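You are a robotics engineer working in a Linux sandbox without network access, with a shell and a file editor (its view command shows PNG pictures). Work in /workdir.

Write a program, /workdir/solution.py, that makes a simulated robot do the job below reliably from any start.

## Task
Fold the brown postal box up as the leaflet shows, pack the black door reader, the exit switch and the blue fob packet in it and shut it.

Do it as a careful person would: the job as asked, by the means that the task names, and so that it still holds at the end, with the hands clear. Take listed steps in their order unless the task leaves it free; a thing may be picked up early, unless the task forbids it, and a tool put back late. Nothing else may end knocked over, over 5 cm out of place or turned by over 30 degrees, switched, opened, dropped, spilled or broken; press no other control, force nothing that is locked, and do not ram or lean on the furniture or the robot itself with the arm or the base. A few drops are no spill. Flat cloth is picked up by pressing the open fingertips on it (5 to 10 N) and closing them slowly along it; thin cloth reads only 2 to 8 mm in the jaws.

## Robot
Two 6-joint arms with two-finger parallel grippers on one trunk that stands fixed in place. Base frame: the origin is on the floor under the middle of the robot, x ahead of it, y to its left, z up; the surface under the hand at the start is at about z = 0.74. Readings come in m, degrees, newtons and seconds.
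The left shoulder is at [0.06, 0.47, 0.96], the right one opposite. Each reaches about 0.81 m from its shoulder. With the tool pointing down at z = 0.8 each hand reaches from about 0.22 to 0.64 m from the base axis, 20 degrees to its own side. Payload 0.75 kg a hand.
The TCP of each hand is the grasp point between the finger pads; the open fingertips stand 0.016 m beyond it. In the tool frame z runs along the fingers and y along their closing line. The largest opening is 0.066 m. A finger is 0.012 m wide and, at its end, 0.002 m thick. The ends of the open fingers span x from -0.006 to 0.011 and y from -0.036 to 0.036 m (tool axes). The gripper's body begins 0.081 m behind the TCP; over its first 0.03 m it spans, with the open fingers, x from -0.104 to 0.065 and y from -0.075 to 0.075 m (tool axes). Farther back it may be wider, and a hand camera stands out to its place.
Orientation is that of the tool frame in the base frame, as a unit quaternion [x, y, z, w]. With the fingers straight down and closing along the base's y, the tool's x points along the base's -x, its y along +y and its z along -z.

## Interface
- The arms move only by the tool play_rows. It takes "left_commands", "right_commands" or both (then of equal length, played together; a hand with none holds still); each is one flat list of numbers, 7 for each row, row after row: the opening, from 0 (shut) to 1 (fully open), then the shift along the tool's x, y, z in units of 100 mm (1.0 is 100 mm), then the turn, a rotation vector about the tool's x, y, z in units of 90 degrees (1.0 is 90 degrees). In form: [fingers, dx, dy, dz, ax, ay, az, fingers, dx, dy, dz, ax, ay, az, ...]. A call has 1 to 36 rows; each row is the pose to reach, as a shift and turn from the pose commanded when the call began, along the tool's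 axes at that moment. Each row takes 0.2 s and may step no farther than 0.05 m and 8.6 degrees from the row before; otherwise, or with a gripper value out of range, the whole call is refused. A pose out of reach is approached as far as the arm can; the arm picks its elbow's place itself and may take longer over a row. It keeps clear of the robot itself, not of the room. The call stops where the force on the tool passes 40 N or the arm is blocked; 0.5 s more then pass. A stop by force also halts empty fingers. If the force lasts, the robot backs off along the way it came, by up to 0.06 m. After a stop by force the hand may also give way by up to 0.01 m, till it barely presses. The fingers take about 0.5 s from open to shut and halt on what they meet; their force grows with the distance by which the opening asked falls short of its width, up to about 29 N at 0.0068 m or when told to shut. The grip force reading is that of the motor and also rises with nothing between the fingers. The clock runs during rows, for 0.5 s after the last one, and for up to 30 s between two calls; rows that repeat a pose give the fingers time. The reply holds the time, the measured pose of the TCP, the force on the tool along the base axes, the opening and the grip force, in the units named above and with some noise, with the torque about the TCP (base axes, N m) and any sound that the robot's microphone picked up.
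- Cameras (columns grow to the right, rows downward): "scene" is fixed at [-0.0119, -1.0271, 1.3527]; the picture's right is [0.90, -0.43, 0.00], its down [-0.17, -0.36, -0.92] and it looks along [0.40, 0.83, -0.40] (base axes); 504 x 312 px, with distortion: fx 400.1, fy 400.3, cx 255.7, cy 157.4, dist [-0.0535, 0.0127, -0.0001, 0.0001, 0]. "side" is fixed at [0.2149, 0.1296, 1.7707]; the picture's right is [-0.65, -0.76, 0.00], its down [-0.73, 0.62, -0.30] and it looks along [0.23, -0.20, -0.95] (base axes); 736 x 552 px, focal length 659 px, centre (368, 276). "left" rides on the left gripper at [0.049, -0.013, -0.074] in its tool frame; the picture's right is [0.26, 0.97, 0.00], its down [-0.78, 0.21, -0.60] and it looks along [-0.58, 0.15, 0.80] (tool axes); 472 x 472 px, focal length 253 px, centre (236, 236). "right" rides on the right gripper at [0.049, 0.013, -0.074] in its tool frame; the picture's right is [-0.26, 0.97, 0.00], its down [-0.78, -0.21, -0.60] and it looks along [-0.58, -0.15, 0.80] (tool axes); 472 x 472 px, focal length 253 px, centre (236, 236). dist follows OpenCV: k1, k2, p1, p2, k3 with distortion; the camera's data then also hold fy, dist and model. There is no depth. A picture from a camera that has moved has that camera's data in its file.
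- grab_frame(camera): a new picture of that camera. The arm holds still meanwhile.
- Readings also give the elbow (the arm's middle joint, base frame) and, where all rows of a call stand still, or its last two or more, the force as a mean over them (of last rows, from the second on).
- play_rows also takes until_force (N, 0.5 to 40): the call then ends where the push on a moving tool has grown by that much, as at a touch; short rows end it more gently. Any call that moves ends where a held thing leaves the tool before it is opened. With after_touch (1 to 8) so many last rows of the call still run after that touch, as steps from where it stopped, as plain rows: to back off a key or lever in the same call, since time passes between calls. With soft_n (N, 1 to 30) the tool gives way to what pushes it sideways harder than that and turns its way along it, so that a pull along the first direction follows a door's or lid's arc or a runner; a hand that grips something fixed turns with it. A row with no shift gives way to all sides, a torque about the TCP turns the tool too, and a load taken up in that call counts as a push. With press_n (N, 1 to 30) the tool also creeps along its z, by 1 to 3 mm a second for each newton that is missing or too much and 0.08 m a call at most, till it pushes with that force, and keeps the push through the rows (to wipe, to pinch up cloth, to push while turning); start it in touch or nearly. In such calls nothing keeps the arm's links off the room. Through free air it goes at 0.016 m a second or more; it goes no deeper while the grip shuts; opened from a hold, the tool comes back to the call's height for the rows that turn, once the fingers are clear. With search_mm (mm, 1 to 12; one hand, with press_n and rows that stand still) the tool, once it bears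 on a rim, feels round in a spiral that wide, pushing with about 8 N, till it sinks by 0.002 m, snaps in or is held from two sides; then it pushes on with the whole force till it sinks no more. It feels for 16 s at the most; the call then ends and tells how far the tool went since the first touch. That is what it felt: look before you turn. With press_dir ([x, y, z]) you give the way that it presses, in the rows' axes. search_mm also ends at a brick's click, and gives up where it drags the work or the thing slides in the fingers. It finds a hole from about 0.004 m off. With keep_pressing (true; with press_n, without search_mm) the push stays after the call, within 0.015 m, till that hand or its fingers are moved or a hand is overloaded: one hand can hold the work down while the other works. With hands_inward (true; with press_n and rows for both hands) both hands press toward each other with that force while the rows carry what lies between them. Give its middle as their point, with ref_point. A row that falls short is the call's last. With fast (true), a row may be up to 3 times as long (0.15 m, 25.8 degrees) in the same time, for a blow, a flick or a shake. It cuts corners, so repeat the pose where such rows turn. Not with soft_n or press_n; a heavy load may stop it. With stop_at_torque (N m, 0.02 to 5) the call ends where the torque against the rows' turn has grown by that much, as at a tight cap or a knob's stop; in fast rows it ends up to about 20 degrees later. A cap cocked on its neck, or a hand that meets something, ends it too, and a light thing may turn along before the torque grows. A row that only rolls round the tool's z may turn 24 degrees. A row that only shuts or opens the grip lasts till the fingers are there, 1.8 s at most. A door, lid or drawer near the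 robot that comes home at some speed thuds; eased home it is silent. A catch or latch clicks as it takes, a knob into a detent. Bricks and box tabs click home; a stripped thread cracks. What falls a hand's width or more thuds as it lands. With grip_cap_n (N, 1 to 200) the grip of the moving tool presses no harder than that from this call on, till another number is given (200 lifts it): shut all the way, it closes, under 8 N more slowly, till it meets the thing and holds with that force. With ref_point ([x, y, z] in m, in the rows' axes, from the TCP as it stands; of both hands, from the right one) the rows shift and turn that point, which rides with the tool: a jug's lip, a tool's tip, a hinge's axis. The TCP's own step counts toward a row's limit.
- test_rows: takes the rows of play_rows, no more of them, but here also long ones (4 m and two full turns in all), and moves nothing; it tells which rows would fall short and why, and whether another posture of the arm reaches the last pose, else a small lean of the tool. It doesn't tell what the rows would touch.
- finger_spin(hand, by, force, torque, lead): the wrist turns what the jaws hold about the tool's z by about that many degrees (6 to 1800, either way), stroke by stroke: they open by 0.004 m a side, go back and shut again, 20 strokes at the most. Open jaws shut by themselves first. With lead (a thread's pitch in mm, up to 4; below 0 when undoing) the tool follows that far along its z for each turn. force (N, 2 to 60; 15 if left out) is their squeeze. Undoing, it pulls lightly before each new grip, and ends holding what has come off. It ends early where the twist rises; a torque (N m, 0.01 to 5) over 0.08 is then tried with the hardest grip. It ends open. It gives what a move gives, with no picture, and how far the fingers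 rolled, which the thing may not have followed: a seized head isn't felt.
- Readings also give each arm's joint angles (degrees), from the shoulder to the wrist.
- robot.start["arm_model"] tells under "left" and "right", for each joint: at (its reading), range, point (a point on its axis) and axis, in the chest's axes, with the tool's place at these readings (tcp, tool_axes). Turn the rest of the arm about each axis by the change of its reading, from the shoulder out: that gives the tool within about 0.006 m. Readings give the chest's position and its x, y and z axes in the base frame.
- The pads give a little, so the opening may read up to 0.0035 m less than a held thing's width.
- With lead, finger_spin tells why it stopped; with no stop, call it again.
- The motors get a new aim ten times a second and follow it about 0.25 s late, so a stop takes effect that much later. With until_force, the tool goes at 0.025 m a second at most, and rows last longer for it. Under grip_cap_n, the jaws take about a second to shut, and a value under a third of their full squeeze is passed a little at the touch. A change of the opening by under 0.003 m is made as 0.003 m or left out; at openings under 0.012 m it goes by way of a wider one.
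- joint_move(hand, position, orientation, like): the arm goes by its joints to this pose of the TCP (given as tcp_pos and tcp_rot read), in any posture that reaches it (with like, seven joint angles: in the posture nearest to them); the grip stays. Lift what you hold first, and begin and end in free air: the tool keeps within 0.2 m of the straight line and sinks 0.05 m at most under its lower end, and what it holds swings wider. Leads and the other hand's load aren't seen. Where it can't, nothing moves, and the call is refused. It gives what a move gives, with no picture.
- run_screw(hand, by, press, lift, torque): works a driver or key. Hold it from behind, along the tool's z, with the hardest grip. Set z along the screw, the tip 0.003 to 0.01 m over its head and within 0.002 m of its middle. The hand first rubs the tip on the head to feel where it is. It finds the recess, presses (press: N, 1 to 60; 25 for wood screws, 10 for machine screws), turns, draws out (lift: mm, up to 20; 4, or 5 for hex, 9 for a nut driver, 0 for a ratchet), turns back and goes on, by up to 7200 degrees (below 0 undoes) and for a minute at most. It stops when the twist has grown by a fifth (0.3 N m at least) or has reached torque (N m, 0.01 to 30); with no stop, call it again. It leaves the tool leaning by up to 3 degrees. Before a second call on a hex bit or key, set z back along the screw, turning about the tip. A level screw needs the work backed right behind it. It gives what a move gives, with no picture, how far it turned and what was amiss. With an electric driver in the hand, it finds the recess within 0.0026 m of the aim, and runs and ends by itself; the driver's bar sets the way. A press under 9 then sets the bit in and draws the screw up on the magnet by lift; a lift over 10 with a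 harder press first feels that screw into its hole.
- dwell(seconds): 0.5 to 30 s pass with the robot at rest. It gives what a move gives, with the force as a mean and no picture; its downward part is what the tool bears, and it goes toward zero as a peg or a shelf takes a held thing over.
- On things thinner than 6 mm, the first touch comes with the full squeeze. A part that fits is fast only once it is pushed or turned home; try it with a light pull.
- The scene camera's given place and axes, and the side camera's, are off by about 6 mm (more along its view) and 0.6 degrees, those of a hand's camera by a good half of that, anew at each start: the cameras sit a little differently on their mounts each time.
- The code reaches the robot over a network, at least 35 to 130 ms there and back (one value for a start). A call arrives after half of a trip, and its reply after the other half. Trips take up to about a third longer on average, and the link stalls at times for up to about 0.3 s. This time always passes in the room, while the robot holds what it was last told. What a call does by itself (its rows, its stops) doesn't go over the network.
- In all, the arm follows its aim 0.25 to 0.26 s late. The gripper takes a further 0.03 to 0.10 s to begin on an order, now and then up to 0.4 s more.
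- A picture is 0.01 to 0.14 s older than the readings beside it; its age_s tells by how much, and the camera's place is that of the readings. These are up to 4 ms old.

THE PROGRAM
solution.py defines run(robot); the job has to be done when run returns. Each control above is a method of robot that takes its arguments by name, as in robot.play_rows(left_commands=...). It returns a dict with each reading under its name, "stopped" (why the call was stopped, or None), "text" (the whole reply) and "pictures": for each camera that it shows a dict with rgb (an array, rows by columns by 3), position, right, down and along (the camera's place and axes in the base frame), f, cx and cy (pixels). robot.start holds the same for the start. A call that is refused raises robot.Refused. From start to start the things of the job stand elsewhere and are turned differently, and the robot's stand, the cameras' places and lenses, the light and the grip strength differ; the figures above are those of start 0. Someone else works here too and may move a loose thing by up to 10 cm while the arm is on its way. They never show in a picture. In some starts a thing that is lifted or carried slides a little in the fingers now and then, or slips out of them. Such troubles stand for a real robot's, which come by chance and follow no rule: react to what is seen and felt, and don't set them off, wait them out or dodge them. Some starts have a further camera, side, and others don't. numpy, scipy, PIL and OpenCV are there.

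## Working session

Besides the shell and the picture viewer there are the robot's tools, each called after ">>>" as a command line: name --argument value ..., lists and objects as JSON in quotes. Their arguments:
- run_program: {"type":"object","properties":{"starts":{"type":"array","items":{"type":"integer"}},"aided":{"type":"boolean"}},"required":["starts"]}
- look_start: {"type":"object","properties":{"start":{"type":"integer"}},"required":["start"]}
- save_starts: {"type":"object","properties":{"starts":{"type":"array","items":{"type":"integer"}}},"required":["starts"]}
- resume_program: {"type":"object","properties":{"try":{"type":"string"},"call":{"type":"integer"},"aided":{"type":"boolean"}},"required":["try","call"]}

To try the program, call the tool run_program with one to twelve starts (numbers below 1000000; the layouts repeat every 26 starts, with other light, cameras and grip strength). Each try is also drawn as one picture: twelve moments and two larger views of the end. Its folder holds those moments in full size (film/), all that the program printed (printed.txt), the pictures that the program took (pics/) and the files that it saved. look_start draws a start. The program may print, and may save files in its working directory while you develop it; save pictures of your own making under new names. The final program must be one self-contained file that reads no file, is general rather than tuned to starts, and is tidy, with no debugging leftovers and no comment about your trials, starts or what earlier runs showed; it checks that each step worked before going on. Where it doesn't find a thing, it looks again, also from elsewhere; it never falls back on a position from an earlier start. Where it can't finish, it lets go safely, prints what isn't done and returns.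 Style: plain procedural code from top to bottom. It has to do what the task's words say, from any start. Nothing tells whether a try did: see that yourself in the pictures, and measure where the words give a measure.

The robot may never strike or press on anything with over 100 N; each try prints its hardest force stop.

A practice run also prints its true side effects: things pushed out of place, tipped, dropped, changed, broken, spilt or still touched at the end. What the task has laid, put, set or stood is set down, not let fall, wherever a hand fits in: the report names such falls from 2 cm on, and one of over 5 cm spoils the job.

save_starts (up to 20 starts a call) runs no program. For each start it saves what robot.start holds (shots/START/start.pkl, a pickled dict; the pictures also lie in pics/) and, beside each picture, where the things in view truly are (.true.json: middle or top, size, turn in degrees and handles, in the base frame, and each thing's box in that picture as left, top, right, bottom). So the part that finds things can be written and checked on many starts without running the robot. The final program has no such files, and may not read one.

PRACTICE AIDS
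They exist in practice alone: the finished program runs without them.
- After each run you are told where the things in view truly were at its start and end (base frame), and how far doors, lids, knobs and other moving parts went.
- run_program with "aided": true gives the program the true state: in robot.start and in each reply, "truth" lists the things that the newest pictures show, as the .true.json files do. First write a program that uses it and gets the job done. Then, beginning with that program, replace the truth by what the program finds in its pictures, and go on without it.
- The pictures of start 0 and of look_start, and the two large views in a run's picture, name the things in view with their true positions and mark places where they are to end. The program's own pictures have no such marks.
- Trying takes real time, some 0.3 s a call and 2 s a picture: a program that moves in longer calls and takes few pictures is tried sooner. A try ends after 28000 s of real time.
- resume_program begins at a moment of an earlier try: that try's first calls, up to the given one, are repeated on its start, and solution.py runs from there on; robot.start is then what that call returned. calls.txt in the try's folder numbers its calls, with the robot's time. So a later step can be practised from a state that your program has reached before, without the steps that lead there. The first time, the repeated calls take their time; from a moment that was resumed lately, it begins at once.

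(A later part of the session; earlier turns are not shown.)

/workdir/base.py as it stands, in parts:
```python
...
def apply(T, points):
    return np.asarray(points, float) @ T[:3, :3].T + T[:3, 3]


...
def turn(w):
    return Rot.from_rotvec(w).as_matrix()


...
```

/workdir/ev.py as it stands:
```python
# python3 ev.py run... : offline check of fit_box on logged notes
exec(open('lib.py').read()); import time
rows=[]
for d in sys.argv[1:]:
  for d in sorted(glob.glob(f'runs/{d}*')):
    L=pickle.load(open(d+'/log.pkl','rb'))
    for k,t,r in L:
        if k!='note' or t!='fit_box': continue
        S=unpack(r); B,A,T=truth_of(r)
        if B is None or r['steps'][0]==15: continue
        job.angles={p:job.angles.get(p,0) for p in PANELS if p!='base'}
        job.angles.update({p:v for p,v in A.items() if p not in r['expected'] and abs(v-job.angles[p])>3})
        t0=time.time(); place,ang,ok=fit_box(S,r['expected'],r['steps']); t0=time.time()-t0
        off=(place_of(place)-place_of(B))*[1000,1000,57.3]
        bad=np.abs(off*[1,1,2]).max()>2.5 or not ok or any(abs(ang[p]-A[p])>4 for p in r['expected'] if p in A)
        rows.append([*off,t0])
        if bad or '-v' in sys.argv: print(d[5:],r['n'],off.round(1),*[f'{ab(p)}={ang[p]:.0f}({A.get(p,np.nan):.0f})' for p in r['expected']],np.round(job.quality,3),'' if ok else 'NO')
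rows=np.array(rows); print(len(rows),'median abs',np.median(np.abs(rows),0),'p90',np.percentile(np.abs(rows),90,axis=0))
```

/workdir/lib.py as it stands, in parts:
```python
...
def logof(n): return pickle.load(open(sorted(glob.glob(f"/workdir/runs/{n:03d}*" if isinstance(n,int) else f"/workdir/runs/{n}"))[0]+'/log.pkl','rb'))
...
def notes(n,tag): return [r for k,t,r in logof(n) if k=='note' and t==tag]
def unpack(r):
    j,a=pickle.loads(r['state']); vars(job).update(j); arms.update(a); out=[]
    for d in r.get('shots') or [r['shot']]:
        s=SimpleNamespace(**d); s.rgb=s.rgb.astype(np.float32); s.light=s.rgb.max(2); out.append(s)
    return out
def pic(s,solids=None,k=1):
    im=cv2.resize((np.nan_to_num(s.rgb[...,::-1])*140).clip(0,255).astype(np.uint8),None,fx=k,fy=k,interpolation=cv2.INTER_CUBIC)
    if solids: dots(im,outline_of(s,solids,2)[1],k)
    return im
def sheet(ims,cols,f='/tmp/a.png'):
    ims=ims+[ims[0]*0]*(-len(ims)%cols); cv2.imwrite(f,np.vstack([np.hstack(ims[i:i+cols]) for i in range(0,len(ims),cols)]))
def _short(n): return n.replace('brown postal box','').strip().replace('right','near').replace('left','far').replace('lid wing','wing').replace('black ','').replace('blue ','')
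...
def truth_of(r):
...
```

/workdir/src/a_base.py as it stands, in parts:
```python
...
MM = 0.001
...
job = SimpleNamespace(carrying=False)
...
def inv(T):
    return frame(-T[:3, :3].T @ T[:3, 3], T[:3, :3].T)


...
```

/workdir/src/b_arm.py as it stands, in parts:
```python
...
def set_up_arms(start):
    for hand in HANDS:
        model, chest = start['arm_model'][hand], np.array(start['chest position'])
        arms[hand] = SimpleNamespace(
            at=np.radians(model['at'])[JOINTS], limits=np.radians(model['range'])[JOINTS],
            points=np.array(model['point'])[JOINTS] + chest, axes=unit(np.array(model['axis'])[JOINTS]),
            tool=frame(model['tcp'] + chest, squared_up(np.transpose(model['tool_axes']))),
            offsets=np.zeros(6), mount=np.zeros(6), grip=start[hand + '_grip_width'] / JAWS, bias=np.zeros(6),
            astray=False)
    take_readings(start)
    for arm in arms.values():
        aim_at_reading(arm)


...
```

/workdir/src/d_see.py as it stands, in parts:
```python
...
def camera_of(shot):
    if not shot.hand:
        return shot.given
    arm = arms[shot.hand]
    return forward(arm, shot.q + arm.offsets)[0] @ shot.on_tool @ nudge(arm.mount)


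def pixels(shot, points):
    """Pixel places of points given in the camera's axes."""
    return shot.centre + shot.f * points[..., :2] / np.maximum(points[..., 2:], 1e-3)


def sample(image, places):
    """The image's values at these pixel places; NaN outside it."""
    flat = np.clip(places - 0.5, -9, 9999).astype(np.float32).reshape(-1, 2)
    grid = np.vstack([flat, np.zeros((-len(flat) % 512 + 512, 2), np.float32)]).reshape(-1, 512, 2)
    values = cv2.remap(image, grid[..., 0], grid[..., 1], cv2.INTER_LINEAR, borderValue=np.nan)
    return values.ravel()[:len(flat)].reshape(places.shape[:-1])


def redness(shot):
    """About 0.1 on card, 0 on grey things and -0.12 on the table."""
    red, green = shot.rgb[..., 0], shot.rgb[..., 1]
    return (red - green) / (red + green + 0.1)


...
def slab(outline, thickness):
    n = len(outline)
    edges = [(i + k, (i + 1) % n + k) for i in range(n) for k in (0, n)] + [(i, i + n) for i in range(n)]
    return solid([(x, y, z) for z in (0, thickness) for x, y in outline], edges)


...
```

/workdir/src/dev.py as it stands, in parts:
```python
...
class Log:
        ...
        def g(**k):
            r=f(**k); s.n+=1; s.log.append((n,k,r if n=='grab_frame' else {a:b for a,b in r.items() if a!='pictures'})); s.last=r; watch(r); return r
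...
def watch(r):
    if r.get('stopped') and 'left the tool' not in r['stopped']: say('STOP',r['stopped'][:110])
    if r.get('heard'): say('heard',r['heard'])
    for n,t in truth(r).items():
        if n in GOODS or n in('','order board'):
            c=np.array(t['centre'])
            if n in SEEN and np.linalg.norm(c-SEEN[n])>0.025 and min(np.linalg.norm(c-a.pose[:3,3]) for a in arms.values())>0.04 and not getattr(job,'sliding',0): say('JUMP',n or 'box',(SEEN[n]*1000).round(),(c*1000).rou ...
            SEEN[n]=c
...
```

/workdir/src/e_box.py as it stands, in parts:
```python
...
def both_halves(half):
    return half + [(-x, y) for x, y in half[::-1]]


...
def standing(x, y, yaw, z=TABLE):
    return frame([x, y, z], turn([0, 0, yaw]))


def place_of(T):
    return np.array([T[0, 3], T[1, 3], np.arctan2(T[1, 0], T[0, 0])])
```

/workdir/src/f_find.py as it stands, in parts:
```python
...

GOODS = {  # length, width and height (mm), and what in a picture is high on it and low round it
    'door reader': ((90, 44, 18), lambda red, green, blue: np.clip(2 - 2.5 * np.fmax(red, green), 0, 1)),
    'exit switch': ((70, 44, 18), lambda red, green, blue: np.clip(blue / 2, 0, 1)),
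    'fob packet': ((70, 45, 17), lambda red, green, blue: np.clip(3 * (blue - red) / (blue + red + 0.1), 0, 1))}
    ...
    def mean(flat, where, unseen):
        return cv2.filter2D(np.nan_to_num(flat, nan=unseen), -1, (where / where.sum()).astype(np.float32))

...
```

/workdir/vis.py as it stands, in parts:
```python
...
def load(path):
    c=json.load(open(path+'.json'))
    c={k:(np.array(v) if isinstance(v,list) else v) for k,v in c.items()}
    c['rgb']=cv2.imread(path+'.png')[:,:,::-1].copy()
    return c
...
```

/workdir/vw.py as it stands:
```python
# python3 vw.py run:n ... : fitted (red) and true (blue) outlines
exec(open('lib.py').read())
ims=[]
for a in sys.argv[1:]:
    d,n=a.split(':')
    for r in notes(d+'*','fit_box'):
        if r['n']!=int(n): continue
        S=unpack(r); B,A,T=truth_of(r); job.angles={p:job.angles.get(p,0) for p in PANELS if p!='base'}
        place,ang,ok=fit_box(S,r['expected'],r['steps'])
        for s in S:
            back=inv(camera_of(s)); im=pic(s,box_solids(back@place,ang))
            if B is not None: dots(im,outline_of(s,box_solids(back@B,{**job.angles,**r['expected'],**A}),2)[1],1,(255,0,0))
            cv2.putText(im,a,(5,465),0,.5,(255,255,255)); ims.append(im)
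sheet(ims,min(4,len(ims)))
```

```bash
cd /workdir; cat > /tmp/v.py <<'E'
exec(open('lib.py').read())
ims=[]
for d,idx in (('058_start103',[1,2,3,5,6,7,9,10]),('058_start105',[0,1,2,6])):
  N=notes(d,'find_good')
  for i in idx:
    r=N[i]; s=unpack(r)[0]; _,_,T=truth_of(r); t=T.get(r['name']); sol=None
    if t:
        (l,w,h),_=GOODS[r['name']]; P=standing(*apply(job.to_cal,t['centre'])[:2],np.radians(t['yaw']),t['foot_top_z'][0])
        sol=[(inv(camera_of(s))@P,slab(both_halves([(l/2,w/2),(l/2,-w/2)]),h))]
    ims.append(pic(s,sol)[:330])
sheet(ims,4)
E
python3 /tmp/v.py
```

```text
(no output)
```

View /tmp/a.png

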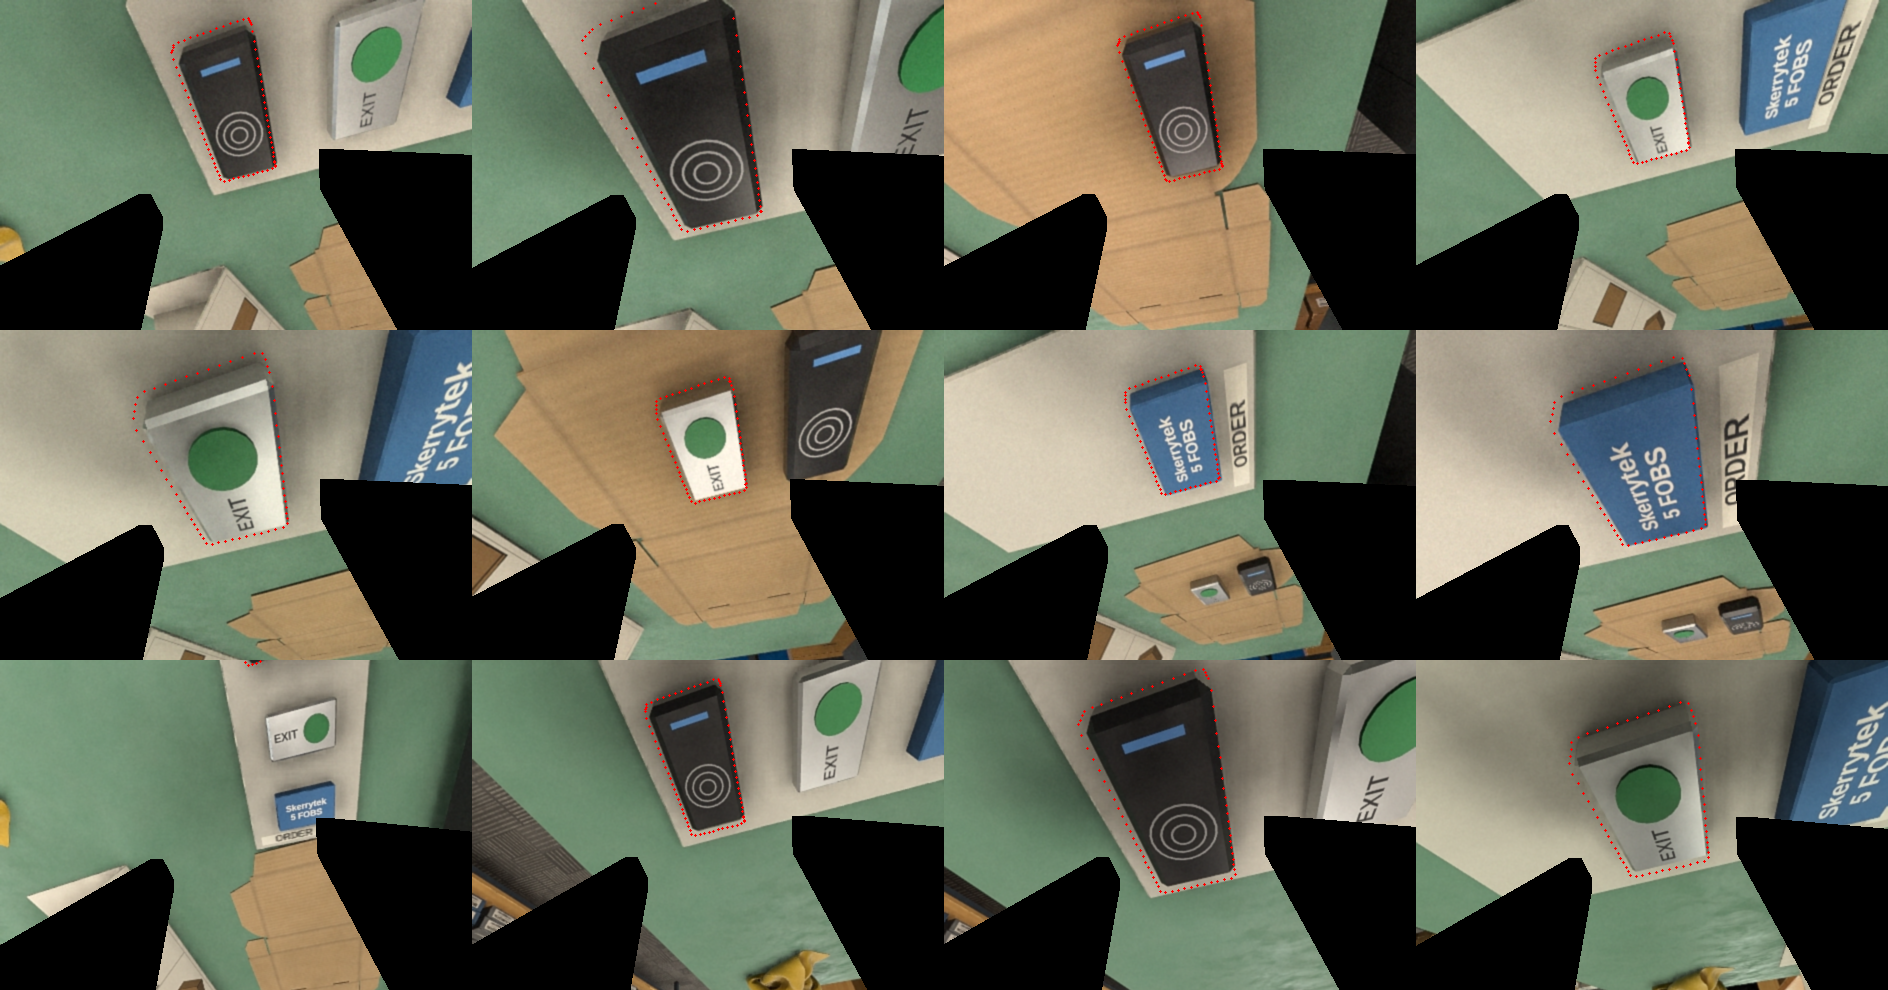

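```bash
cd /workdir && cat > /tmp/v.py <<'E'
exec(open('lib.py').read())
ims=[]
for d,idx in (('058_start103',[2,5,6,7,10]),('058_start105',[2,4,5,6,10]),('058_start118',[5,6,7]),('058_start109',[5,6])):
  N=notes(d,'find_good')
  for i in idx:
    r=N[i]; s=unpack(r)[0]; _,_,T=truth_of(r); t=T.get(r['name'])
    if not t: continue
    P=standing(*apply(job.to_cal,t['centre'])[:2],np.radians(t['yaw']),t['foot_top_z'][0]+0.017)
    u,v=np.meshgrid(np.arange(-60,60,1/3),np.arange(35,-35,-1/3)); uv=pixels(s,apply(inv(camera_of(s))@P,np.stack([u,v,0*u],-1)*MM))
    rgb=np.dstack([sample(s.rgb[...,k].copy(),uv) for k in range(3)]); g=(rgb[...,1]-rgb[...,0])/(rgb[...,1]+rgb[...,0]+.1)
    if 'switch' in r['name']:
        m=(g>0.22); ink=(rgb[...,1]<0.6*np.nanmedian(rgb[(abs(u)<30)&(abs(v)<18)&~m][:,1]))&(abs(v)<16)&(np.hypot(u-u[m].mean(),v-v[m].mean())>19)&(abs(u)<31)
        print(d,i,'disc %.1f %.1f r %.1f g %.2f'%(u[m].mean(),v[m].mean(),np.sqrt(m.sum()/9/np.pi),np.median(g[m])),'text %.1f %.1f'%(u[ink].mean(),v[ink].mean()),'table %.2f'%np.nanpercentile(-redness(s)[-redness(s)<0.24],98))
    im=(np.nan_to_num(rgb[...,::-1])*130).clip(0,255).astype(np.uint8).copy()
    for a in range(-50,51,10):
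        for b in range(-30,31,10): cv2.circle(im,((a+60)*3,(35-b)*3),1,(0,0,255),-1)
    ims.append(im)
sheet(ims,5)
E
python3 /tmp/v.py
```

```text
058_start103 5 disc 11.1 -1.4 r 12.2 g 0.26 text -16.9 -1.0 table 0.20
058_start103 6 disc 11.8 -0.5 r 12.7 g 0.26 text -18.8 -0.4 table 0.21
058_start103 7 disc 17.3 0.2 r 7.5 g 0.23 text -15.1 -0.5 table 0.13
058_start105 4 disc 15.5 0.3 r 11.5 g 0.27 text -17.4 0.4 table 0.13
058_start105 5 disc 13.8 -1.2 r 12.3 g 0.27 text -14.0 -0.6 table 0.19
058_start105 6 disc 14.4 -0.6 r 12.5 g 0.26 text -16.4 -0.7 table 0.20
058_start118 5 disc 10.7 0.2 r 12.0 g 0.26 text -3.1 -1.7 table 0.18
058_start118 6 disc 10.5 2.3 r 11.7 g 0.23 text 8.7 0.3 table 0.20
058_start118 7 disc 18.9 1.6 r 7.0 g 0.23 text -15.7 0.9 table 0.13
058_start109 5 disc 14.9 0.3 r 10.9 g 0.23 text -19.0 0.6 table 0.17
058_start109 6 disc 12.7 -3.8 r 7.8 g 0.23 text -18.2 0.8 table 0.18
```

View /tmp/a.png

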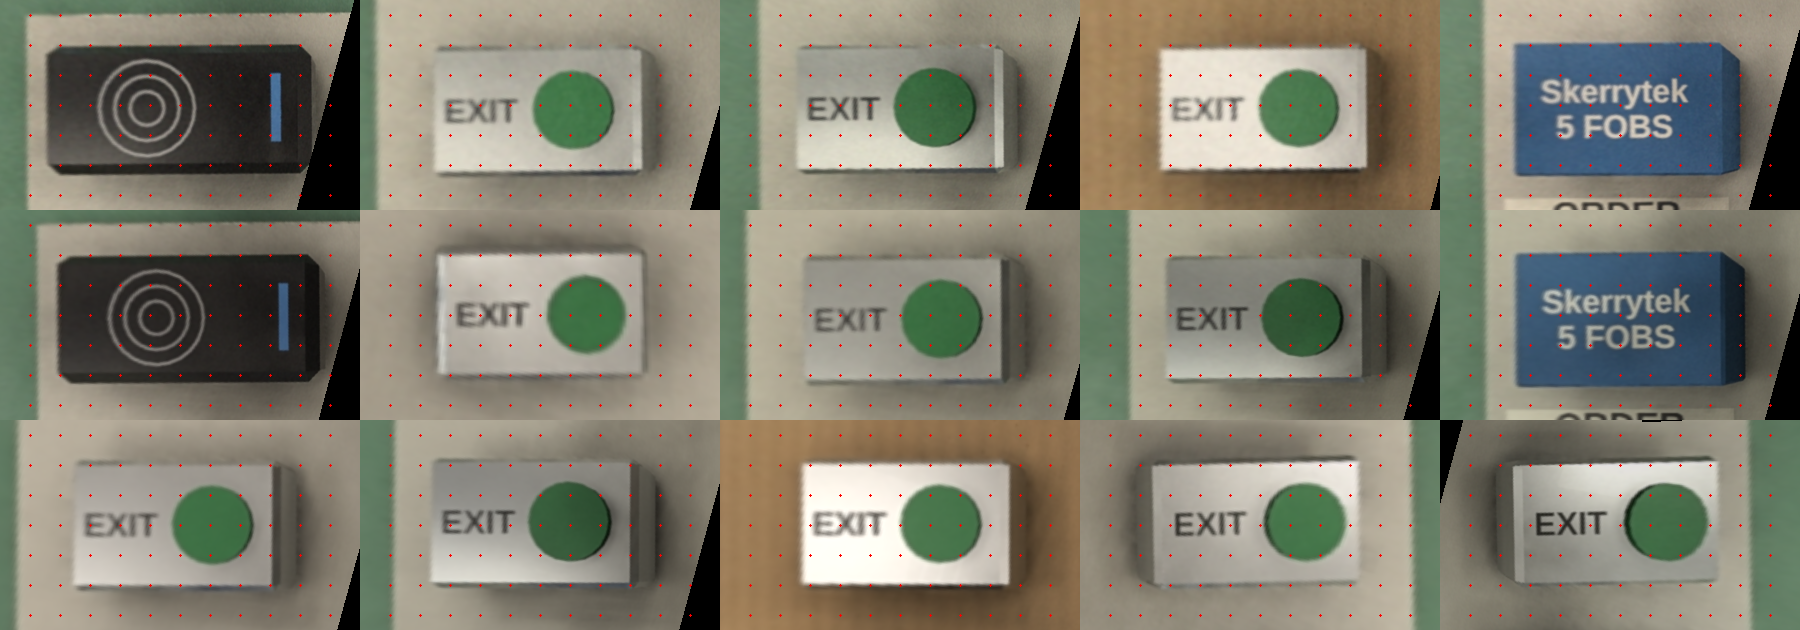

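```bash
cd /workdir && python3 - <<'E'
s=open('src/f_find.py').read()
a=s.index("GOODS = {")
s=s[:a]+'''GOODS = {'door reader': (90, 44, 18), 'exit switch': (70, 44, 18), 'fob packet': (70, 45, 17)}
GRID = 2 * MM


def from_above(shot, image, z):
    """The image laid on the level plane z round the foot of its camera, and the places of its cells."""
    camera = camera_of(shot)
    x, y = camera[:2, 3, None] + np.arange(-160, 161) * GRID
    cells = np.stack(np.broadcast_arrays(x[:, None], y, z), -1)
    return sample(image, pixels(shot, apply(inv(camera), cells))), cells


def ramp(values, zero, one):
    return np.clip((values - zero) / (one - zero), 0, 1)


def marks_of(name, red, green, blue):
    """What tells one of the goods: (feature, weight, where on it in mm, the feature's value where unseen)."""
    length, width, _ = GOODS[name]
    tint = (red - green) / (red + green + 0.1)
    grey = ramp(np.abs(tint - 0.01), 0.07, 0.04)

    def out(u, v):
        return np.maximum(np.abs(u) - length / 2, np.abs(v) - width / 2)

    if name == 'exit switch':
        ink = ramp(green / cv2.morphologyEx(np.nan_to_num(green, nan=0.01), cv2.MORPH_CLOSE, np.ones((5, 5))), 0.97, 0.8)
        return [(ramp(tint, -0.04, -0.18), 0.7, lambda u, v: ramp(np.hypot(u - 13, v), 13, 10), 0.3),
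                (1 - grey, -0.7, lambda u, v: ramp(np.hypot(u - 13, v), 13, 16) * ramp(out(u, v), -1, -4), 0.3),
                (ink * grey, 0.5, lambda u, v: ramp(np.abs(u + 18), 13, 10) * ramp(np.abs(v), 6, 2), 0)]
    colour = grey * ramp(green, 0.85, 0.55) if name == 'door reader' else ramp((blue - red) / (blue + red + 0.1), 0.12, 0.27)
    return [(colour, 1, lambda u, v: ramp(out(u, v), 1, -2) * ramp(out(u, v), -12, -8), 0.3),
            (colour, -1, lambda u, v: ramp(out(u, v), 0, 6) * ramp(out(u, v), 12, 10), 0.3)]


def find_good(shot, name, z, near, within):
    """The pose of one of the goods that lies at the height z in this picture and this near to a place, or None."""
    level = z + GOODS[name][2] * MM * (1 if name == 'exit switch' else 0.5)
    planes = [from_above(shot, shot.rgb[..., k].copy(), level) for k in range(3)]
    marks, cells = marks_of(name, *(plane for plane, _ in planes)), planes[0][1]
    yaws, scores = np.radians(np.arange(0, 360 if name == 'exit switch' else 180, 6)), []
    for yaw in yaws:
        u, v = np.tensordot(turn([0, 0, -yaw])[:2, :2], np.mgrid[-33:34, -33:34] * GRID / MM, 1)
        scores.append(sum(weight * cv2.filter2D(np.nan_to_num(feature, nan=unseen), -1, where(u, v) / where(u, v).sum())
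                          for feature, weight, where, unseen in marks))
    scores = np.array(scores) * (np.linalg.norm(cells[..., :2] - near[:2], axis=2) < within)
    best = np.unravel_index(scores.argmax(), scores.shape)
    job.quality = scores[best], 0
    if scores[best] < 0.55:
        return None
    weights = np.maximum(scores - scores[best] + 0.04, 0) * (np.linalg.norm(cells - cells[best[1:]], axis=2) < 0.02)
    x, y, _ = np.tensordot(weights.sum(0), cells) / weights.sum()
    return standing(x, y, np.angle(weights.sum((1, 2)) @ np.exp(2j * yaws)) / 2, z)
'''
open('src/f_find.py','w').write(s)
E
cat > eg.py <<'E'
exec(open('lib.py').read()); import time
R={n:[] for n in GOODS}
for d in sys.argv[1:]:
  for d in sorted(glob.glob(f'runs/{d}*')):
    L=pickle.load(open(d+'/log.pkl','rb'))
    for k,t,r in L:
        if k!='note' or t!='find_good': continue
        s=unpack(r)[0]; _,_,T=truth_of(r); name=r['name']; t=T.get(name); z=t['foot_top_z'][0] if t else .746
        t0=time.time(); P=find_good(s,name,z,np.array([.42,-.25]),.4); q=job.quality[0]; t0=time.time()-t0
        if t: c=apply(job.to_cal,t['centre']); uv=pixels(s,apply(inv(camera_of(s)),c))
        if P is None or not t:
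            print(d[5:],r['n'],name,'None' if P is None else P[:2,3],'q %.2f'%q,t and uv.round()); continue
        e=np.r_[(P[:2,3]-c[:2])*1000,(np.degrees(place_of(P)[2])-t['yaw']+90)%180-90]; R[name].append([*e,q,t0])
        if np.abs(e).max()>4 or q<0.65: print(d[5:],r['n'],name,e.round(1),'q %.2f'%q,uv.round())
for n,v in R.items(): v=np.array(v); print(n,len(v),v.mean(0),v.std(0))
E
python3 eg.py 058 057
```

```text
058_start102 27 door reader None q 0.43 [189. -38.]
058_start102 49 exit switch None q 0.19 [288. -90.]
058_start102 52 exit switch [-4.2 -1.7  6.8] q 0.85 [231. 121.]
058_start102 72 fob packet None q 0.17 [ 396. -118.]
058_start102 75 fob packet [-1.6  4.2 -0.5] q 0.90 [227. 118.]
058_start102 77 fob packet [-1.6  6.6 -0.7] q 0.86 [224. 153.]
058_start102 90 fob packet [-0.1  4.7  0. ] q 0.90 [237. 127.]
058_start103 27 door reader [-2.   2.   0.4] q 0.60 [103.  32.]
058_start103 69 fob packet None q 0.52 [282.   8.]
058_start103 72 fob packet [-0.8  5.2  0.6] q 0.89 [234. 110.]
058_start103 74 fob packet [0.8 6.5 0.4] q 0.83 [229. 145.]
058_start103 87 fob packet [-0.5  4.3  0. ] q 0.91 [234. 120.]
058_start105 27 door reader None q 0.38 [293. -43.]
058_start105 75 fob packet [ 6.7 -0.1  0.6] q 0.82 [232. 150.]
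058_start109 32 door reader None q 0.53 [170. 149.]
058_start109 76 fob packet [1.8 5.9 1.2] q 0.83 [230. 162.]
058_start109 89 fob packet [1.3 4.  0.1] q 0.89 [239. 131.]
058_start112 27 door reader None q 0.47 [203.  36.]
058_start112 48 exit switch None q 0.44 [287.  -6.]
058_start112 69 fob packet None q 0.16 [383. -53.]
058_start112 75 fob packet None q 0.47 [ 82. 185.]
058_start112 88 fob packet None q 0.16 [  7419. -49561.]
058_start116 27 door reader [-4.4  0.   2.6] q 0.64 [136. 189.]
058_start116 75 fob packet [-1.2  5.1  0. ] q 0.89 [230. 121.]
058_start116 78 fob packet [-0.9  7.9  0. ] q 0.82 [225. 157.]
058_start118 27 door reader None q 0.47 [ 161. -141.]
058_start118 33 door reader [ 5.   0.5 -1. ] q 0.75 [224. 145.]
058_start118 73 fob packet [ 4.4  0.3 -0.5] q 0.89 [229. 107.]
058_start118 76 fob packet [ 8.5 -0.3 -0.7] q 0.82 [225. 144.]
058_start118 89 fob packet [1.  4.7 1. ] q 0.90 [234. 121.]
057_start27 401 door reader [3.6 0.4 0.8] q 0.60 [216.  81.]
057_start27 405 door reader None q 0.36 [600. -30.]
057_start27 408 door reader None q 0.20 [407. 225.]
057_start27 411 door reader None q 0.29 [ 531. -181.]
door reader 26 [-0.14  1.03 -0.02  0.74  0.59] [2.07 1.47 1.28 0.08 0.07]
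exit switch 26 [-0.44 -0.12  0.3   0.94  1.7 ] [1.58 1.2  1.56 0.08 0.15]
fob packet 22 [1.11 3.31 0.3  0.89 0.58] [2.69 2.4  0.75 0.04 0.05]
```

```bash
cd /workdir && cat > /tmp/v.py <<'E'
exec(open('lib.py').read())
ims=[]
for d,n in (('058_start109',32),('057_start27',401),('058_start118',33),('058_start116',27),('058_start116',78),('058_start103',72)):
    r=[r for r in notes(d,'find_good') if r['n']==n][0]; s=unpack(r)[0]
    f=marks_of(r['name'],*s.rgb.transpose(2,0,1))[0][0]
    ims.append(pic(s)[:280,60:380]); s.rgb=np.dstack([f*1.5]*3); ims.append(pic(s)[:280,60:380])
sheet(ims,4)
r=[r for r in notes('058_start116','find_good') if r['n']==78][0]; s=unpack(r)[0]; print(s.rgb[30:110:8,215].round(2))
r=[r for r in notes('057_start27','find_good') if r['n']==401][0]; s=unpack(r)[0]; print(s.rgb[70,140:270:10].round(2))
E
python3 /tmp/v.py
```

```text
[[1.07 1.01 0.92]
 [1.04 0.98 0.89]
 [0.96 0.9  0.82]
 [0.93 0.87 0.8 ]
 [0.88 0.84 0.77]
 [0.79 0.75 0.69]
 [0.57 0.57 0.58]
 [0.32 0.48 0.64]
 [0.36 0.54 0.7 ]
 [0.42 0.63 0.86]]
[[0.63 0.48 0.33]
 [0.74 0.57 0.39]
 [0.66 0.51 0.34]
 [0.26 0.2  0.16]
 [0.27 0.25 0.23]
 [0.31 0.27 0.26]
 [0.33 0.3  0.28]
 [0.34 0.31 0.27]
 [0.51 0.48 0.44]
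 [0.39 0.36 0.34]
 [0.38 0.35 0.33]
 [0.35 0.33 0.31]
 [0.36 0.28 0.19]]
```

View /tmp/a.png

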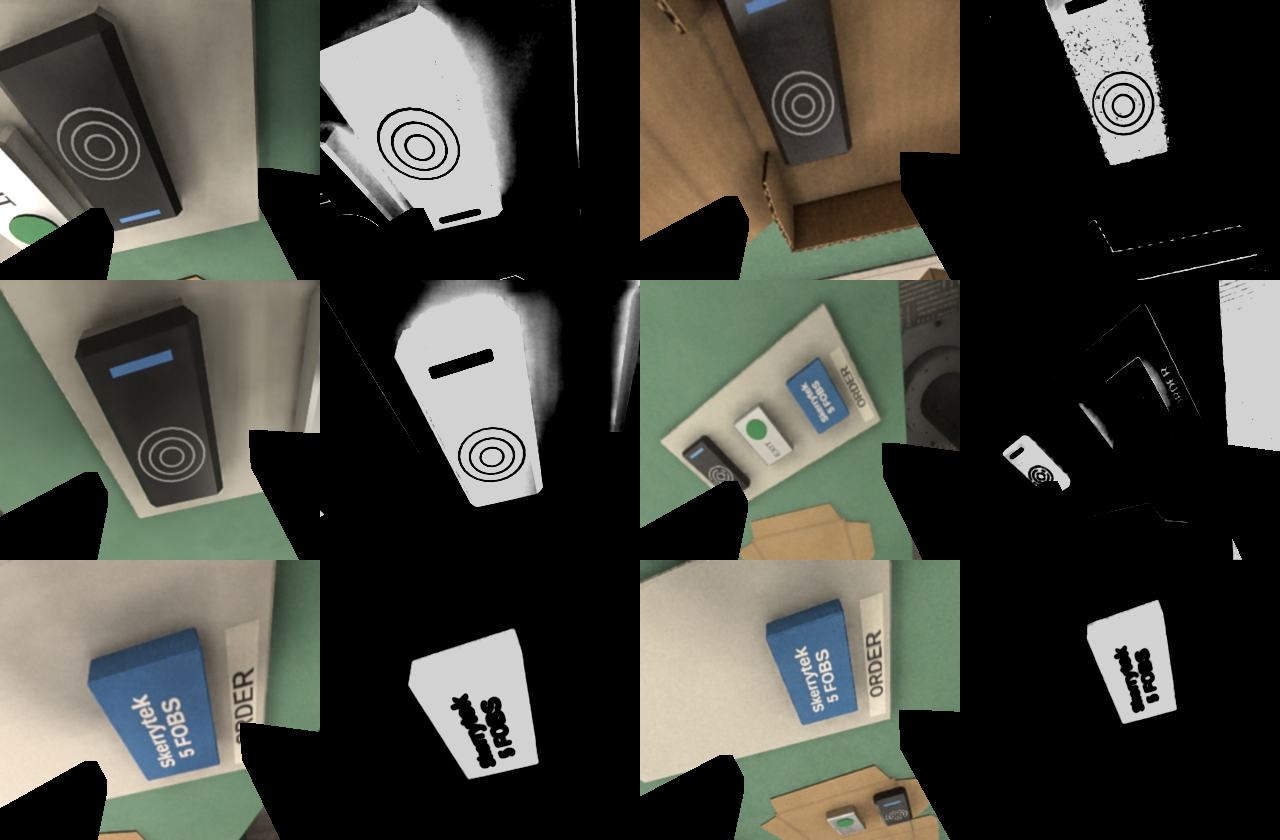

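```bash
cd /workdir && python3 - <<'E'
s=open('src/f_find.py').read()
s=s.replace("grey = ramp(np.abs(tint - 0.01), 0.07, 0.04)","grey = ramp(np.abs(tint - 0.01), 0.075, 0.05)")
s=s.replace("""    colour = grey * ramp(green, 0.85, 0.55) if name == 'door reader' else ramp((blue - red) / (blue + red + 0.1), 0.12, 0.27)
""","""    colour = grey * ramp(green, 0.66, 0.44) if name == 'door reader' else ramp((blue - red) / (blue + red + 0.1), 0.1, 0.25)
    colour = closed(colour, 6)
""")
s=s.replace("ramp(green / cv2.morphologyEx(np.nan_to_num(green, nan=0.01), cv2.MORPH_CLOSE, np.ones((5, 5))), 0.97, 0.8)","ramp(green / (closed(green, 4) + 0.01), 0.96, 0.8)")
s=s.replace("def marks_of(",'''def closed(image, size):
    """The image with its lows filled in where they are at most this many cells wide."""
    return cv2.morphologyEx(np.nan_to_num(image), cv2.MORPH_CLOSE, np.ones((size + 1, size + 1))) + 0 * image


def marks_of(''')
open('src/f_find.py','w').write(s)
E
python3 eg.py 058 057; python3 - <<'E'
exec(open('/workdir/lib.py').read())
n=0
for k,a,r in logof('058_start109')[1:]:
    if k=='note': continue
    n+=1
    if 27<=n<=37 and k!='grab_frame': print(n,r['right_tcp_pos'],r['right_joint angles'],r['right_wrist_force'],[l for l in r['text'].split('\n') if 'short' in l or 'reach' in l or 'clear' in l][:1])
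E
```

```text
058_start102 27 door reader None q 0.44 [189. -38.]
058_start102 46 door reader [-0.2  2.8  0. ] q 0.57 [234. 123.]
058_start102 49 exit switch None q 0.23 [288. -90.]
058_start102 52 exit switch [-4.8 -2.   9.7] q 0.86 [231. 121.]
058_start102 72 fob packet None q 0.17 [ 396. -118.]
058_start102 77 fob packet [-1.3  5.1 -0.7] q 0.90 [224. 153.]
058_start103 27 door reader [-2.2  1.8  0.7] q 0.61 [103.  32.]
058_start103 32 door reader [0.1 4.7 2.1] q 0.87 [225. 142.]
058_start103 45 door reader [-0.2  2.2  0. ] q 0.64 [235. 113.]
058_start103 69 fob packet None q 0.53 [282.   8.]
058_start103 74 fob packet [0.7 5.1 0.4] q 0.87 [229. 145.]
058_start105 27 door reader None q 0.39 [293. -43.]
058_start105 75 fob packet [4.5 0.1 0.5] q 0.85 [232. 150.]
058_start109 45 door reader [-0.2  1.6  0.1] q 0.65 [239. 126.]
058_start109 76 fob packet [1.6 4.3 1.4] q 0.86 [230. 162.]
058_start112 27 door reader None q 0.48 [203.  36.]
058_start112 45 door reader [-0.5  2.5 -0.8] q 0.58 [230. 116.]
058_start112 48 exit switch None q 0.44 [287.  -6.]
058_start112 69 fob packet None q 0.17 [383. -53.]
058_start112 75 fob packet [  4.5  -4.5 -19.2] q 0.59 [ 82. 185.]
058_start112 88 fob packet None q 0.16 [  7419. -49561.]
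058_start116 27 door reader [-4.4  0.7  0.3] q 0.60 [136. 189.]
058_start116 34 door reader [-1.6  1.4  0. ] q 0.63 [219. 159.]
058_start116 47 door reader [-0.5  2.8 -1. ] q 0.60 [236. 125.]
058_start116 78 fob packet [-0.2  5.9  0.3] q 0.86 [225. 157.]
058_start118 27 door reader None q 0.47 [ 161. -141.]
058_start118 30 door reader [ 4.   1.2 -1. ] q 0.95 [230. 115.]
058_start118 33 door reader [ 5.6  0.3 -1. ] q 0.91 [224. 145.]
058_start118 46 door reader [0.1 0.3 0. ] q 0.61 [238. 122.]
058_start118 76 fob packet [ 6.3 -0.7  0. ] q 0.85 [225. 144.]
057_start27 401 door reader [6.  0.9 1. ] q 0.67 [216.  81.]
057_start27 405 door reader None q 0.26 [600. -30.]
057_start27 408 door reader None q 0.16 [407. 225.]
057_start27 411 door reader None q 0.40 [ 531. -181.]
door reader 27 [0.17 1.31 0.24 0.75 0.64] [2.3  1.42 1.09 0.12 0.06]
exit switch 26 [-0.47 -0.13  0.41  0.94  1.85] [1.63 1.22 2.05 0.08 0.12]
fob packet 23 [ 0.99  2.11 -0.47  0.9   0.62] [2.18 2.3  4.05 0.08 0.02]
28 [0.2401, -0.3235, 0.8817] [25.4, -18.2, 0.0, 148.2, 24.0, 42.8, -62.7] [1.6, 0.3, -0.5] []
29 [0.24, -0.3235, 0.8816] [25.4, -18.2, 0.0, 148.2, 24.0, 42.8, -62.7] [1.8, 0.7, 0.0] []
31 [0.2472, -0.3077, 0.8069] [29.6, 0.5, 0.0, 150.3, 37.7, 23.4, -74.3] [0.7, -0.1, 0.8] []
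33 [0.2739, -0.3153, 0.7761] [25.0, 10.3, 0.0, 147.5, 50.7, 19.0, -92.8] [-10.8, -4.7, 22.2] []
34 [0.2776, -0.3175, 0.7731] [24.6, 11.2, 0.0, 147.0, 50.5, 18.3, -92.4] [-3.0, -1.7, 2.4] []
35 [0.2757, -0.3148, 0.7998] [24.5, 4.8, 0.0, 147.0, 40.8, 23.3, -82.5] [0.7, 0.0, -2.4] []
36 [0.266, -0.3137, 0.9187] [24.1, -17.6, 0.0, 139.1, 21.8, 51.5, -60.3] [0.0, -0.1, -1.6] []
37 [0.2748, -0.0644, 0.9141] [56.8, 16.9, 0.0, 97.7, 15.0, 54.6, -33.0] [-1.7, -3.2, -1.2] []
```

```bash
cd /workdir && python3 - <<'E'
exec(open('/workdir/lib.py').read())
n=0; L=logof('058_start109'); print(L[0][2]['arm_model']['right']['range'])
for k,a,r in L[1:]:
    if k=='note': continue
    n+=1
    if 27<=n<=36:
        T={_short(t['name']):t for t in r.get('truth',[])}
        print(n,k,r.get('clock'),[T.get(x,{}).get('centre') for x in('door reader','exit switch','order board')],r.get('stopped'))
        if n in(31,33): print('   ',r['text'][:330].replace('\n',' | '))
E
sed -n 3,8p runs/058_start109/out.txt
```

```text
[[-175.0, 175.0], [-104.0, 70.0], [0.0, 0.0], [2.0, 178.0], [-175.0, 175.0], [-105.0, 126.0], [-175.0, 175.0]]
27 grab_frame None [[0.241, -0.305, 0.757], [0.325, -0.318, 0.757], [0.33, -0.318, 0.744]] None
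28 play_rows 53.0 [[0.241, -0.305, 0.757], [0.325, -0.318, 0.757], [0.33, -0.318, 0.744]] None
29 play_rows 53.8 [[0.241, -0.305, 0.757], [0.325, -0.318, 0.757], [0.33, -0.318, 0.744]] None
30 grab_frame None [[0.241, -0.305, 0.757], [0.325, -0.318, 0.757], [0.33, -0.318, 0.744]] None
31 play_rows 55.4 [[0.265, -0.322, 0.757], [0.325, -0.318, 0.757], [0.33, -0.318, 0.744]] None
    clock: 55.4 | left_tcp_pos: [0.3343, 0.3546, 0.9701] | left_tcp_rot: [-0.015, 1.0, -0.02, 0.014] | left_wrist_force: [0.3, -0.4, -0.1] | left_moment: [0.01, -0.01, -0.02] | left_grip_width: 0.066 | left_grasp_force: 0.0 | left_joint angles: [21.8, -10.2, 0.0, 118.9, 1.6, 69.1, 22.9] | left_elbow: [0.0649, 0.468, 1.2659] | right_tcp_pos: [0.2472, 
32 grab_frame None [[0.265, -0.322, 0.757], [0.325, -0.318, 0.757], [0.33, -0.318, 0.744]] None
33 play_rows 58.2 [[0.265, -0.322, 0.757], [0.325, -0.318, 0.757], [0.33, -0.318, 0.744]] None
    clock: 58.2 | left_tcp_pos: [0.3343, 0.3547, 0.9701] | left_tcp_rot: [-0.015, 1.0, -0.02, 0.014] | left_wrist_force: [0.7, -0.7, -0.2] | left_moment: [-0.02, -0.04, -0.06] | left_grip_width: 0.066 | left_grasp_force: 0.1 | left_joint angles: [21.8, -10.2, 0.0, 118.9, 1.6, 69.1, 22.9] | left_elbow: [0.0649, 0.468, 1.2659] | right_tcp_pos: [0.2739,
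34 play_rows 61.3 [[0.269, -0.323, 0.757], [0.326, -0.317, 0.757], [0.33, -0.318, 0.744]] None
35 play_rows 62.6 [[0.268, -0.321, 0.783], [0.326, -0.317, 0.757], [0.33, -0.318, 0.744]] None
36 play_rows 64.0 [[0.264, -0.325, 0.9], [0.326, -0.317, 0.757], [0.33, -0.318, 0.744]] None
[27] good door reader [ 234. -304.  731.] err [ -9.   4. -17.] 1 q 0.60 35
[30] good door reader [ 242. -305.  744.] err [-1.  3. -4.] 1 q 0.73 52
[31] JUMP door reader [ 241. -305.  757.] [ 265. -322.  757.] 81.0 0
[32] good door reader None err False False q 0.55 0
[33] down ((array([16., -0., 12.]), 81.0, 0, 0.748), 0.0647, 0.0) [-10.8  -4.7  22.2]
[34] grip ((array([14., -0., 10.]), 79.0, 0, 0.748), 0.0436, 9.6)
```

```bash
cd /workdir && python3 - <<'E'
s=open('src/f_find.py').read()
s=s.replace("ramp(green, 0.66, 0.44)","ramp(green, 0.74, 0.46)").replace("(1 if name == 'exit switch' else 0.5)","(1 if name == 'exit switch' else 0.75)").replace("scores[best] < 0.55","scores[best] < 0.5")
a=s.index("def from_above"); b=s.index("def ramp")
s=s[:a]+'''def from_above(shot, image, middle, reach):
    """The image laid on the level plane through a point, this far round it, and the places of its cells."""
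    steps = np.arange(-reach, reach, GRID)
    cells = middle + np.stack(np.broadcast_arrays(steps[:, None], steps, 0), -1)
    return sample(image, pixels(shot, apply(inv(camera_of(shot)), cells))), cells


'''+s[b:]
s=s.replace("""def find_good(shot, name, z, near, within):
    \"\"\"The pose of one of the goods that lies at the height z in this picture and this near to a place, or None.\"\"\"
    level = z + GOODS[name][2] * MM * (1 if name == 'exit switch' else 0.75)
    planes = [from_above(shot, shot.rgb[..., k].copy(), level) for k in range(3)]""",
"""def find_good(shot, name, near, within):
    \"\"\"The pose of one of the goods if it lies at the height of a point and this near to it, else None.\"\"\"
    face = near + Z * GOODS[name][2] * MM * (1 if name == 'exit switch' else 0.75)
    planes = [from_above(shot, shot.rgb[..., k].copy(), face, within + 0.06) for k in range(3)]""")
s=s.replace("np.linalg.norm(cells[..., :2] - near[:2], axis=2) < within","np.abs(cells - face).max(2) < within").replace("/ 2, z)","/ 2, near[2])")
open('src/f_find.py','w').write(s)
s=open('eg.py').read()
s=s.replace("find_good(s,name,z,np.array([.42,-.25]),.4)","find_good(s,name,np.r_[(t['centre'][:2]+np.array([.02,.01]) if t else [.42,-.3]),z],.12 if t else .25)")
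open('eg.py','w').write(s)
E
python3 eg.py 058 057 | grep -v None; cat > /tmp/v.py <<'E'
exec(open('lib.py').read())
ims=[]
for d,n in (('058_start102',52),('058_start105',51),('058_start102',46)):
    r=min(notes(d,'find_good'),key=lambda r:abs(r['n']-n)); s=unpack(r)[0]; t=truth_of(r)[2][r['name']]
    P=[from_above(s,s.rgb[...,k].copy(),np.array(t['centre'])+[0,0,.009],.07)[0] for k in range(3)]
    M=[m[0] for m in marks_of(r['name'],*P)]; M=(M+M)[:3]
    for f in [np.dstack(P[::-1])*130]+[np.dstack([m]*3)*255 for m in M]: ims.append(cv2.resize(np.nan_to_num(f).clip(0,255).astype(np.uint8),None,fx=4,fy=4,interpolation=0))
sheet(ims,4)
E
python3 /tmp/v.py
```

```text
058_start102 46 door reader [-0.7  1.2  0. ] q 0.60 [234. 123.]
058_start102 52 exit switch [-4.5 -1.4  9.2] q 0.86 [231. 121.]
058_start103 27 door reader [-3.9  1.5  0.4] q 0.64 [103.  32.]
058_start103 69 fob packet [-2.2  1.1  0.4] q 0.52 [282.   8.]
058_start112 45 door reader [-1.   1.3 -1. ] q 0.63 [230. 116.]
058_start112 75 fob packet [  0.6  -7.2 -16.6] q 0.58 [ 82. 185.]
058_start116 27 door reader [-6.9 -1.2  1.2] q 0.64 [136. 189.]
058_start116 47 door reader [-0.6  2.  -0.1] q 0.61 [236. 125.]
058_start118 46 door reader [-0.4 -0.3  0. ] q 0.65 [238. 122.]
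057_start27 401 door reader [0.8 1.4 0.4] q 0.61 [216.  81.]
door reader 27 [-1.04  0.35  0.11  0.76  0.14] [2.   1.38 1.01 0.11 0.01]
exit switch 26 [-0.39 -0.08  0.38  0.94  0.41] [1.73 1.23 2.03 0.08 0.02]
fob packet 24 [-0.09 -0.07 -0.43  0.9   0.14] [1.28 1.8  3.47 0.11 0.01]
```

View /tmp/a.png

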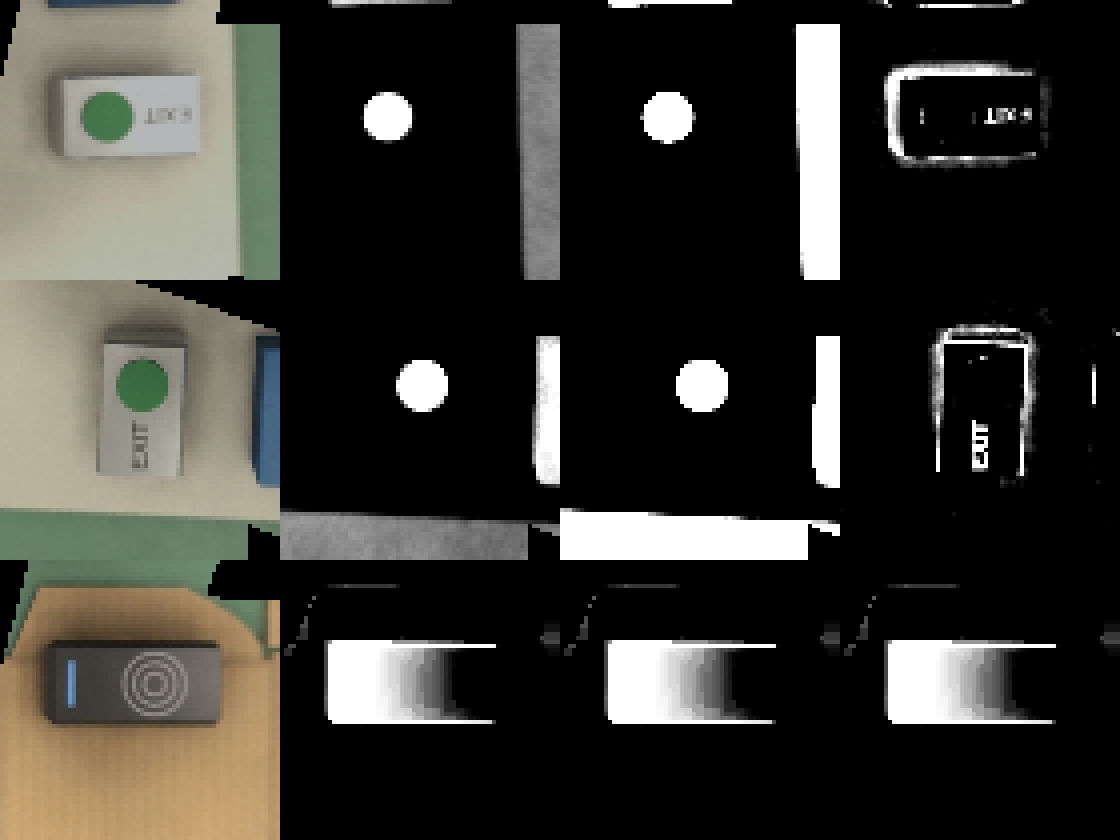

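```bash
cd /workdir && python3 - <<'E'
s=open('src/f_find.py').read()
s=s.replace("ramp(green, 0.74, 0.46)","ramp(green, 0.85, 0.45)")
s=s.replace("""ramp(np.abs(v), 6, 2), 0)]""","""ramp(np.abs(v), 6, 2), 0),
                (ink, -0.8, lambda u, v: ramp(np.abs(v), 6, 9) * ramp(out(u, v), -3, -6) * (u < 0), 0)]""")
open('src/f_find.py','w').write(s)
E
python3 eg.py 058 057 | awk '!/None/ || /q 0.4/'
```

```text
058_start102 46 door reader [-0.7  1.2  0. ] q 0.65 [234. 123.]
058_start103 27 door reader [-3.9  1.7  0.4] q 0.64 [103.  32.]
058_start103 69 fob packet [-2.2  1.1  0.4] q 0.52 [282.   8.]
058_start109 32 door reader [-2.8  1.9  0.6] q 0.65 [170. 149.]
058_start112 27 door reader None q 0.41 [203.  36.]
058_start112 48 exit switch None q 0.41 [287.  -6.]
058_start112 75 fob packet [  0.6  -7.2 -16.6] q 0.58 [ 82. 185.]
058_start116 27 door reader [-7.  -1.1  1.8] q 0.66 [136. 189.]
057_start27 401 door reader [0.8 1.4 0.4] q 0.61 [216.  81.]
door reader 27 [-1.1   0.32  0.07  0.76  0.13] [2.   1.48 1.07 0.1  0.  ]
exit switch 26 [-0.31 -0.02  0.04  0.94  0.5 ] [1.56 1.21 0.99 0.08 0.01]
fob packet 24 [-0.09 -0.07 -0.43  0.9   0.14] [1.28 1.8  3.47 0.11 0.01]
```

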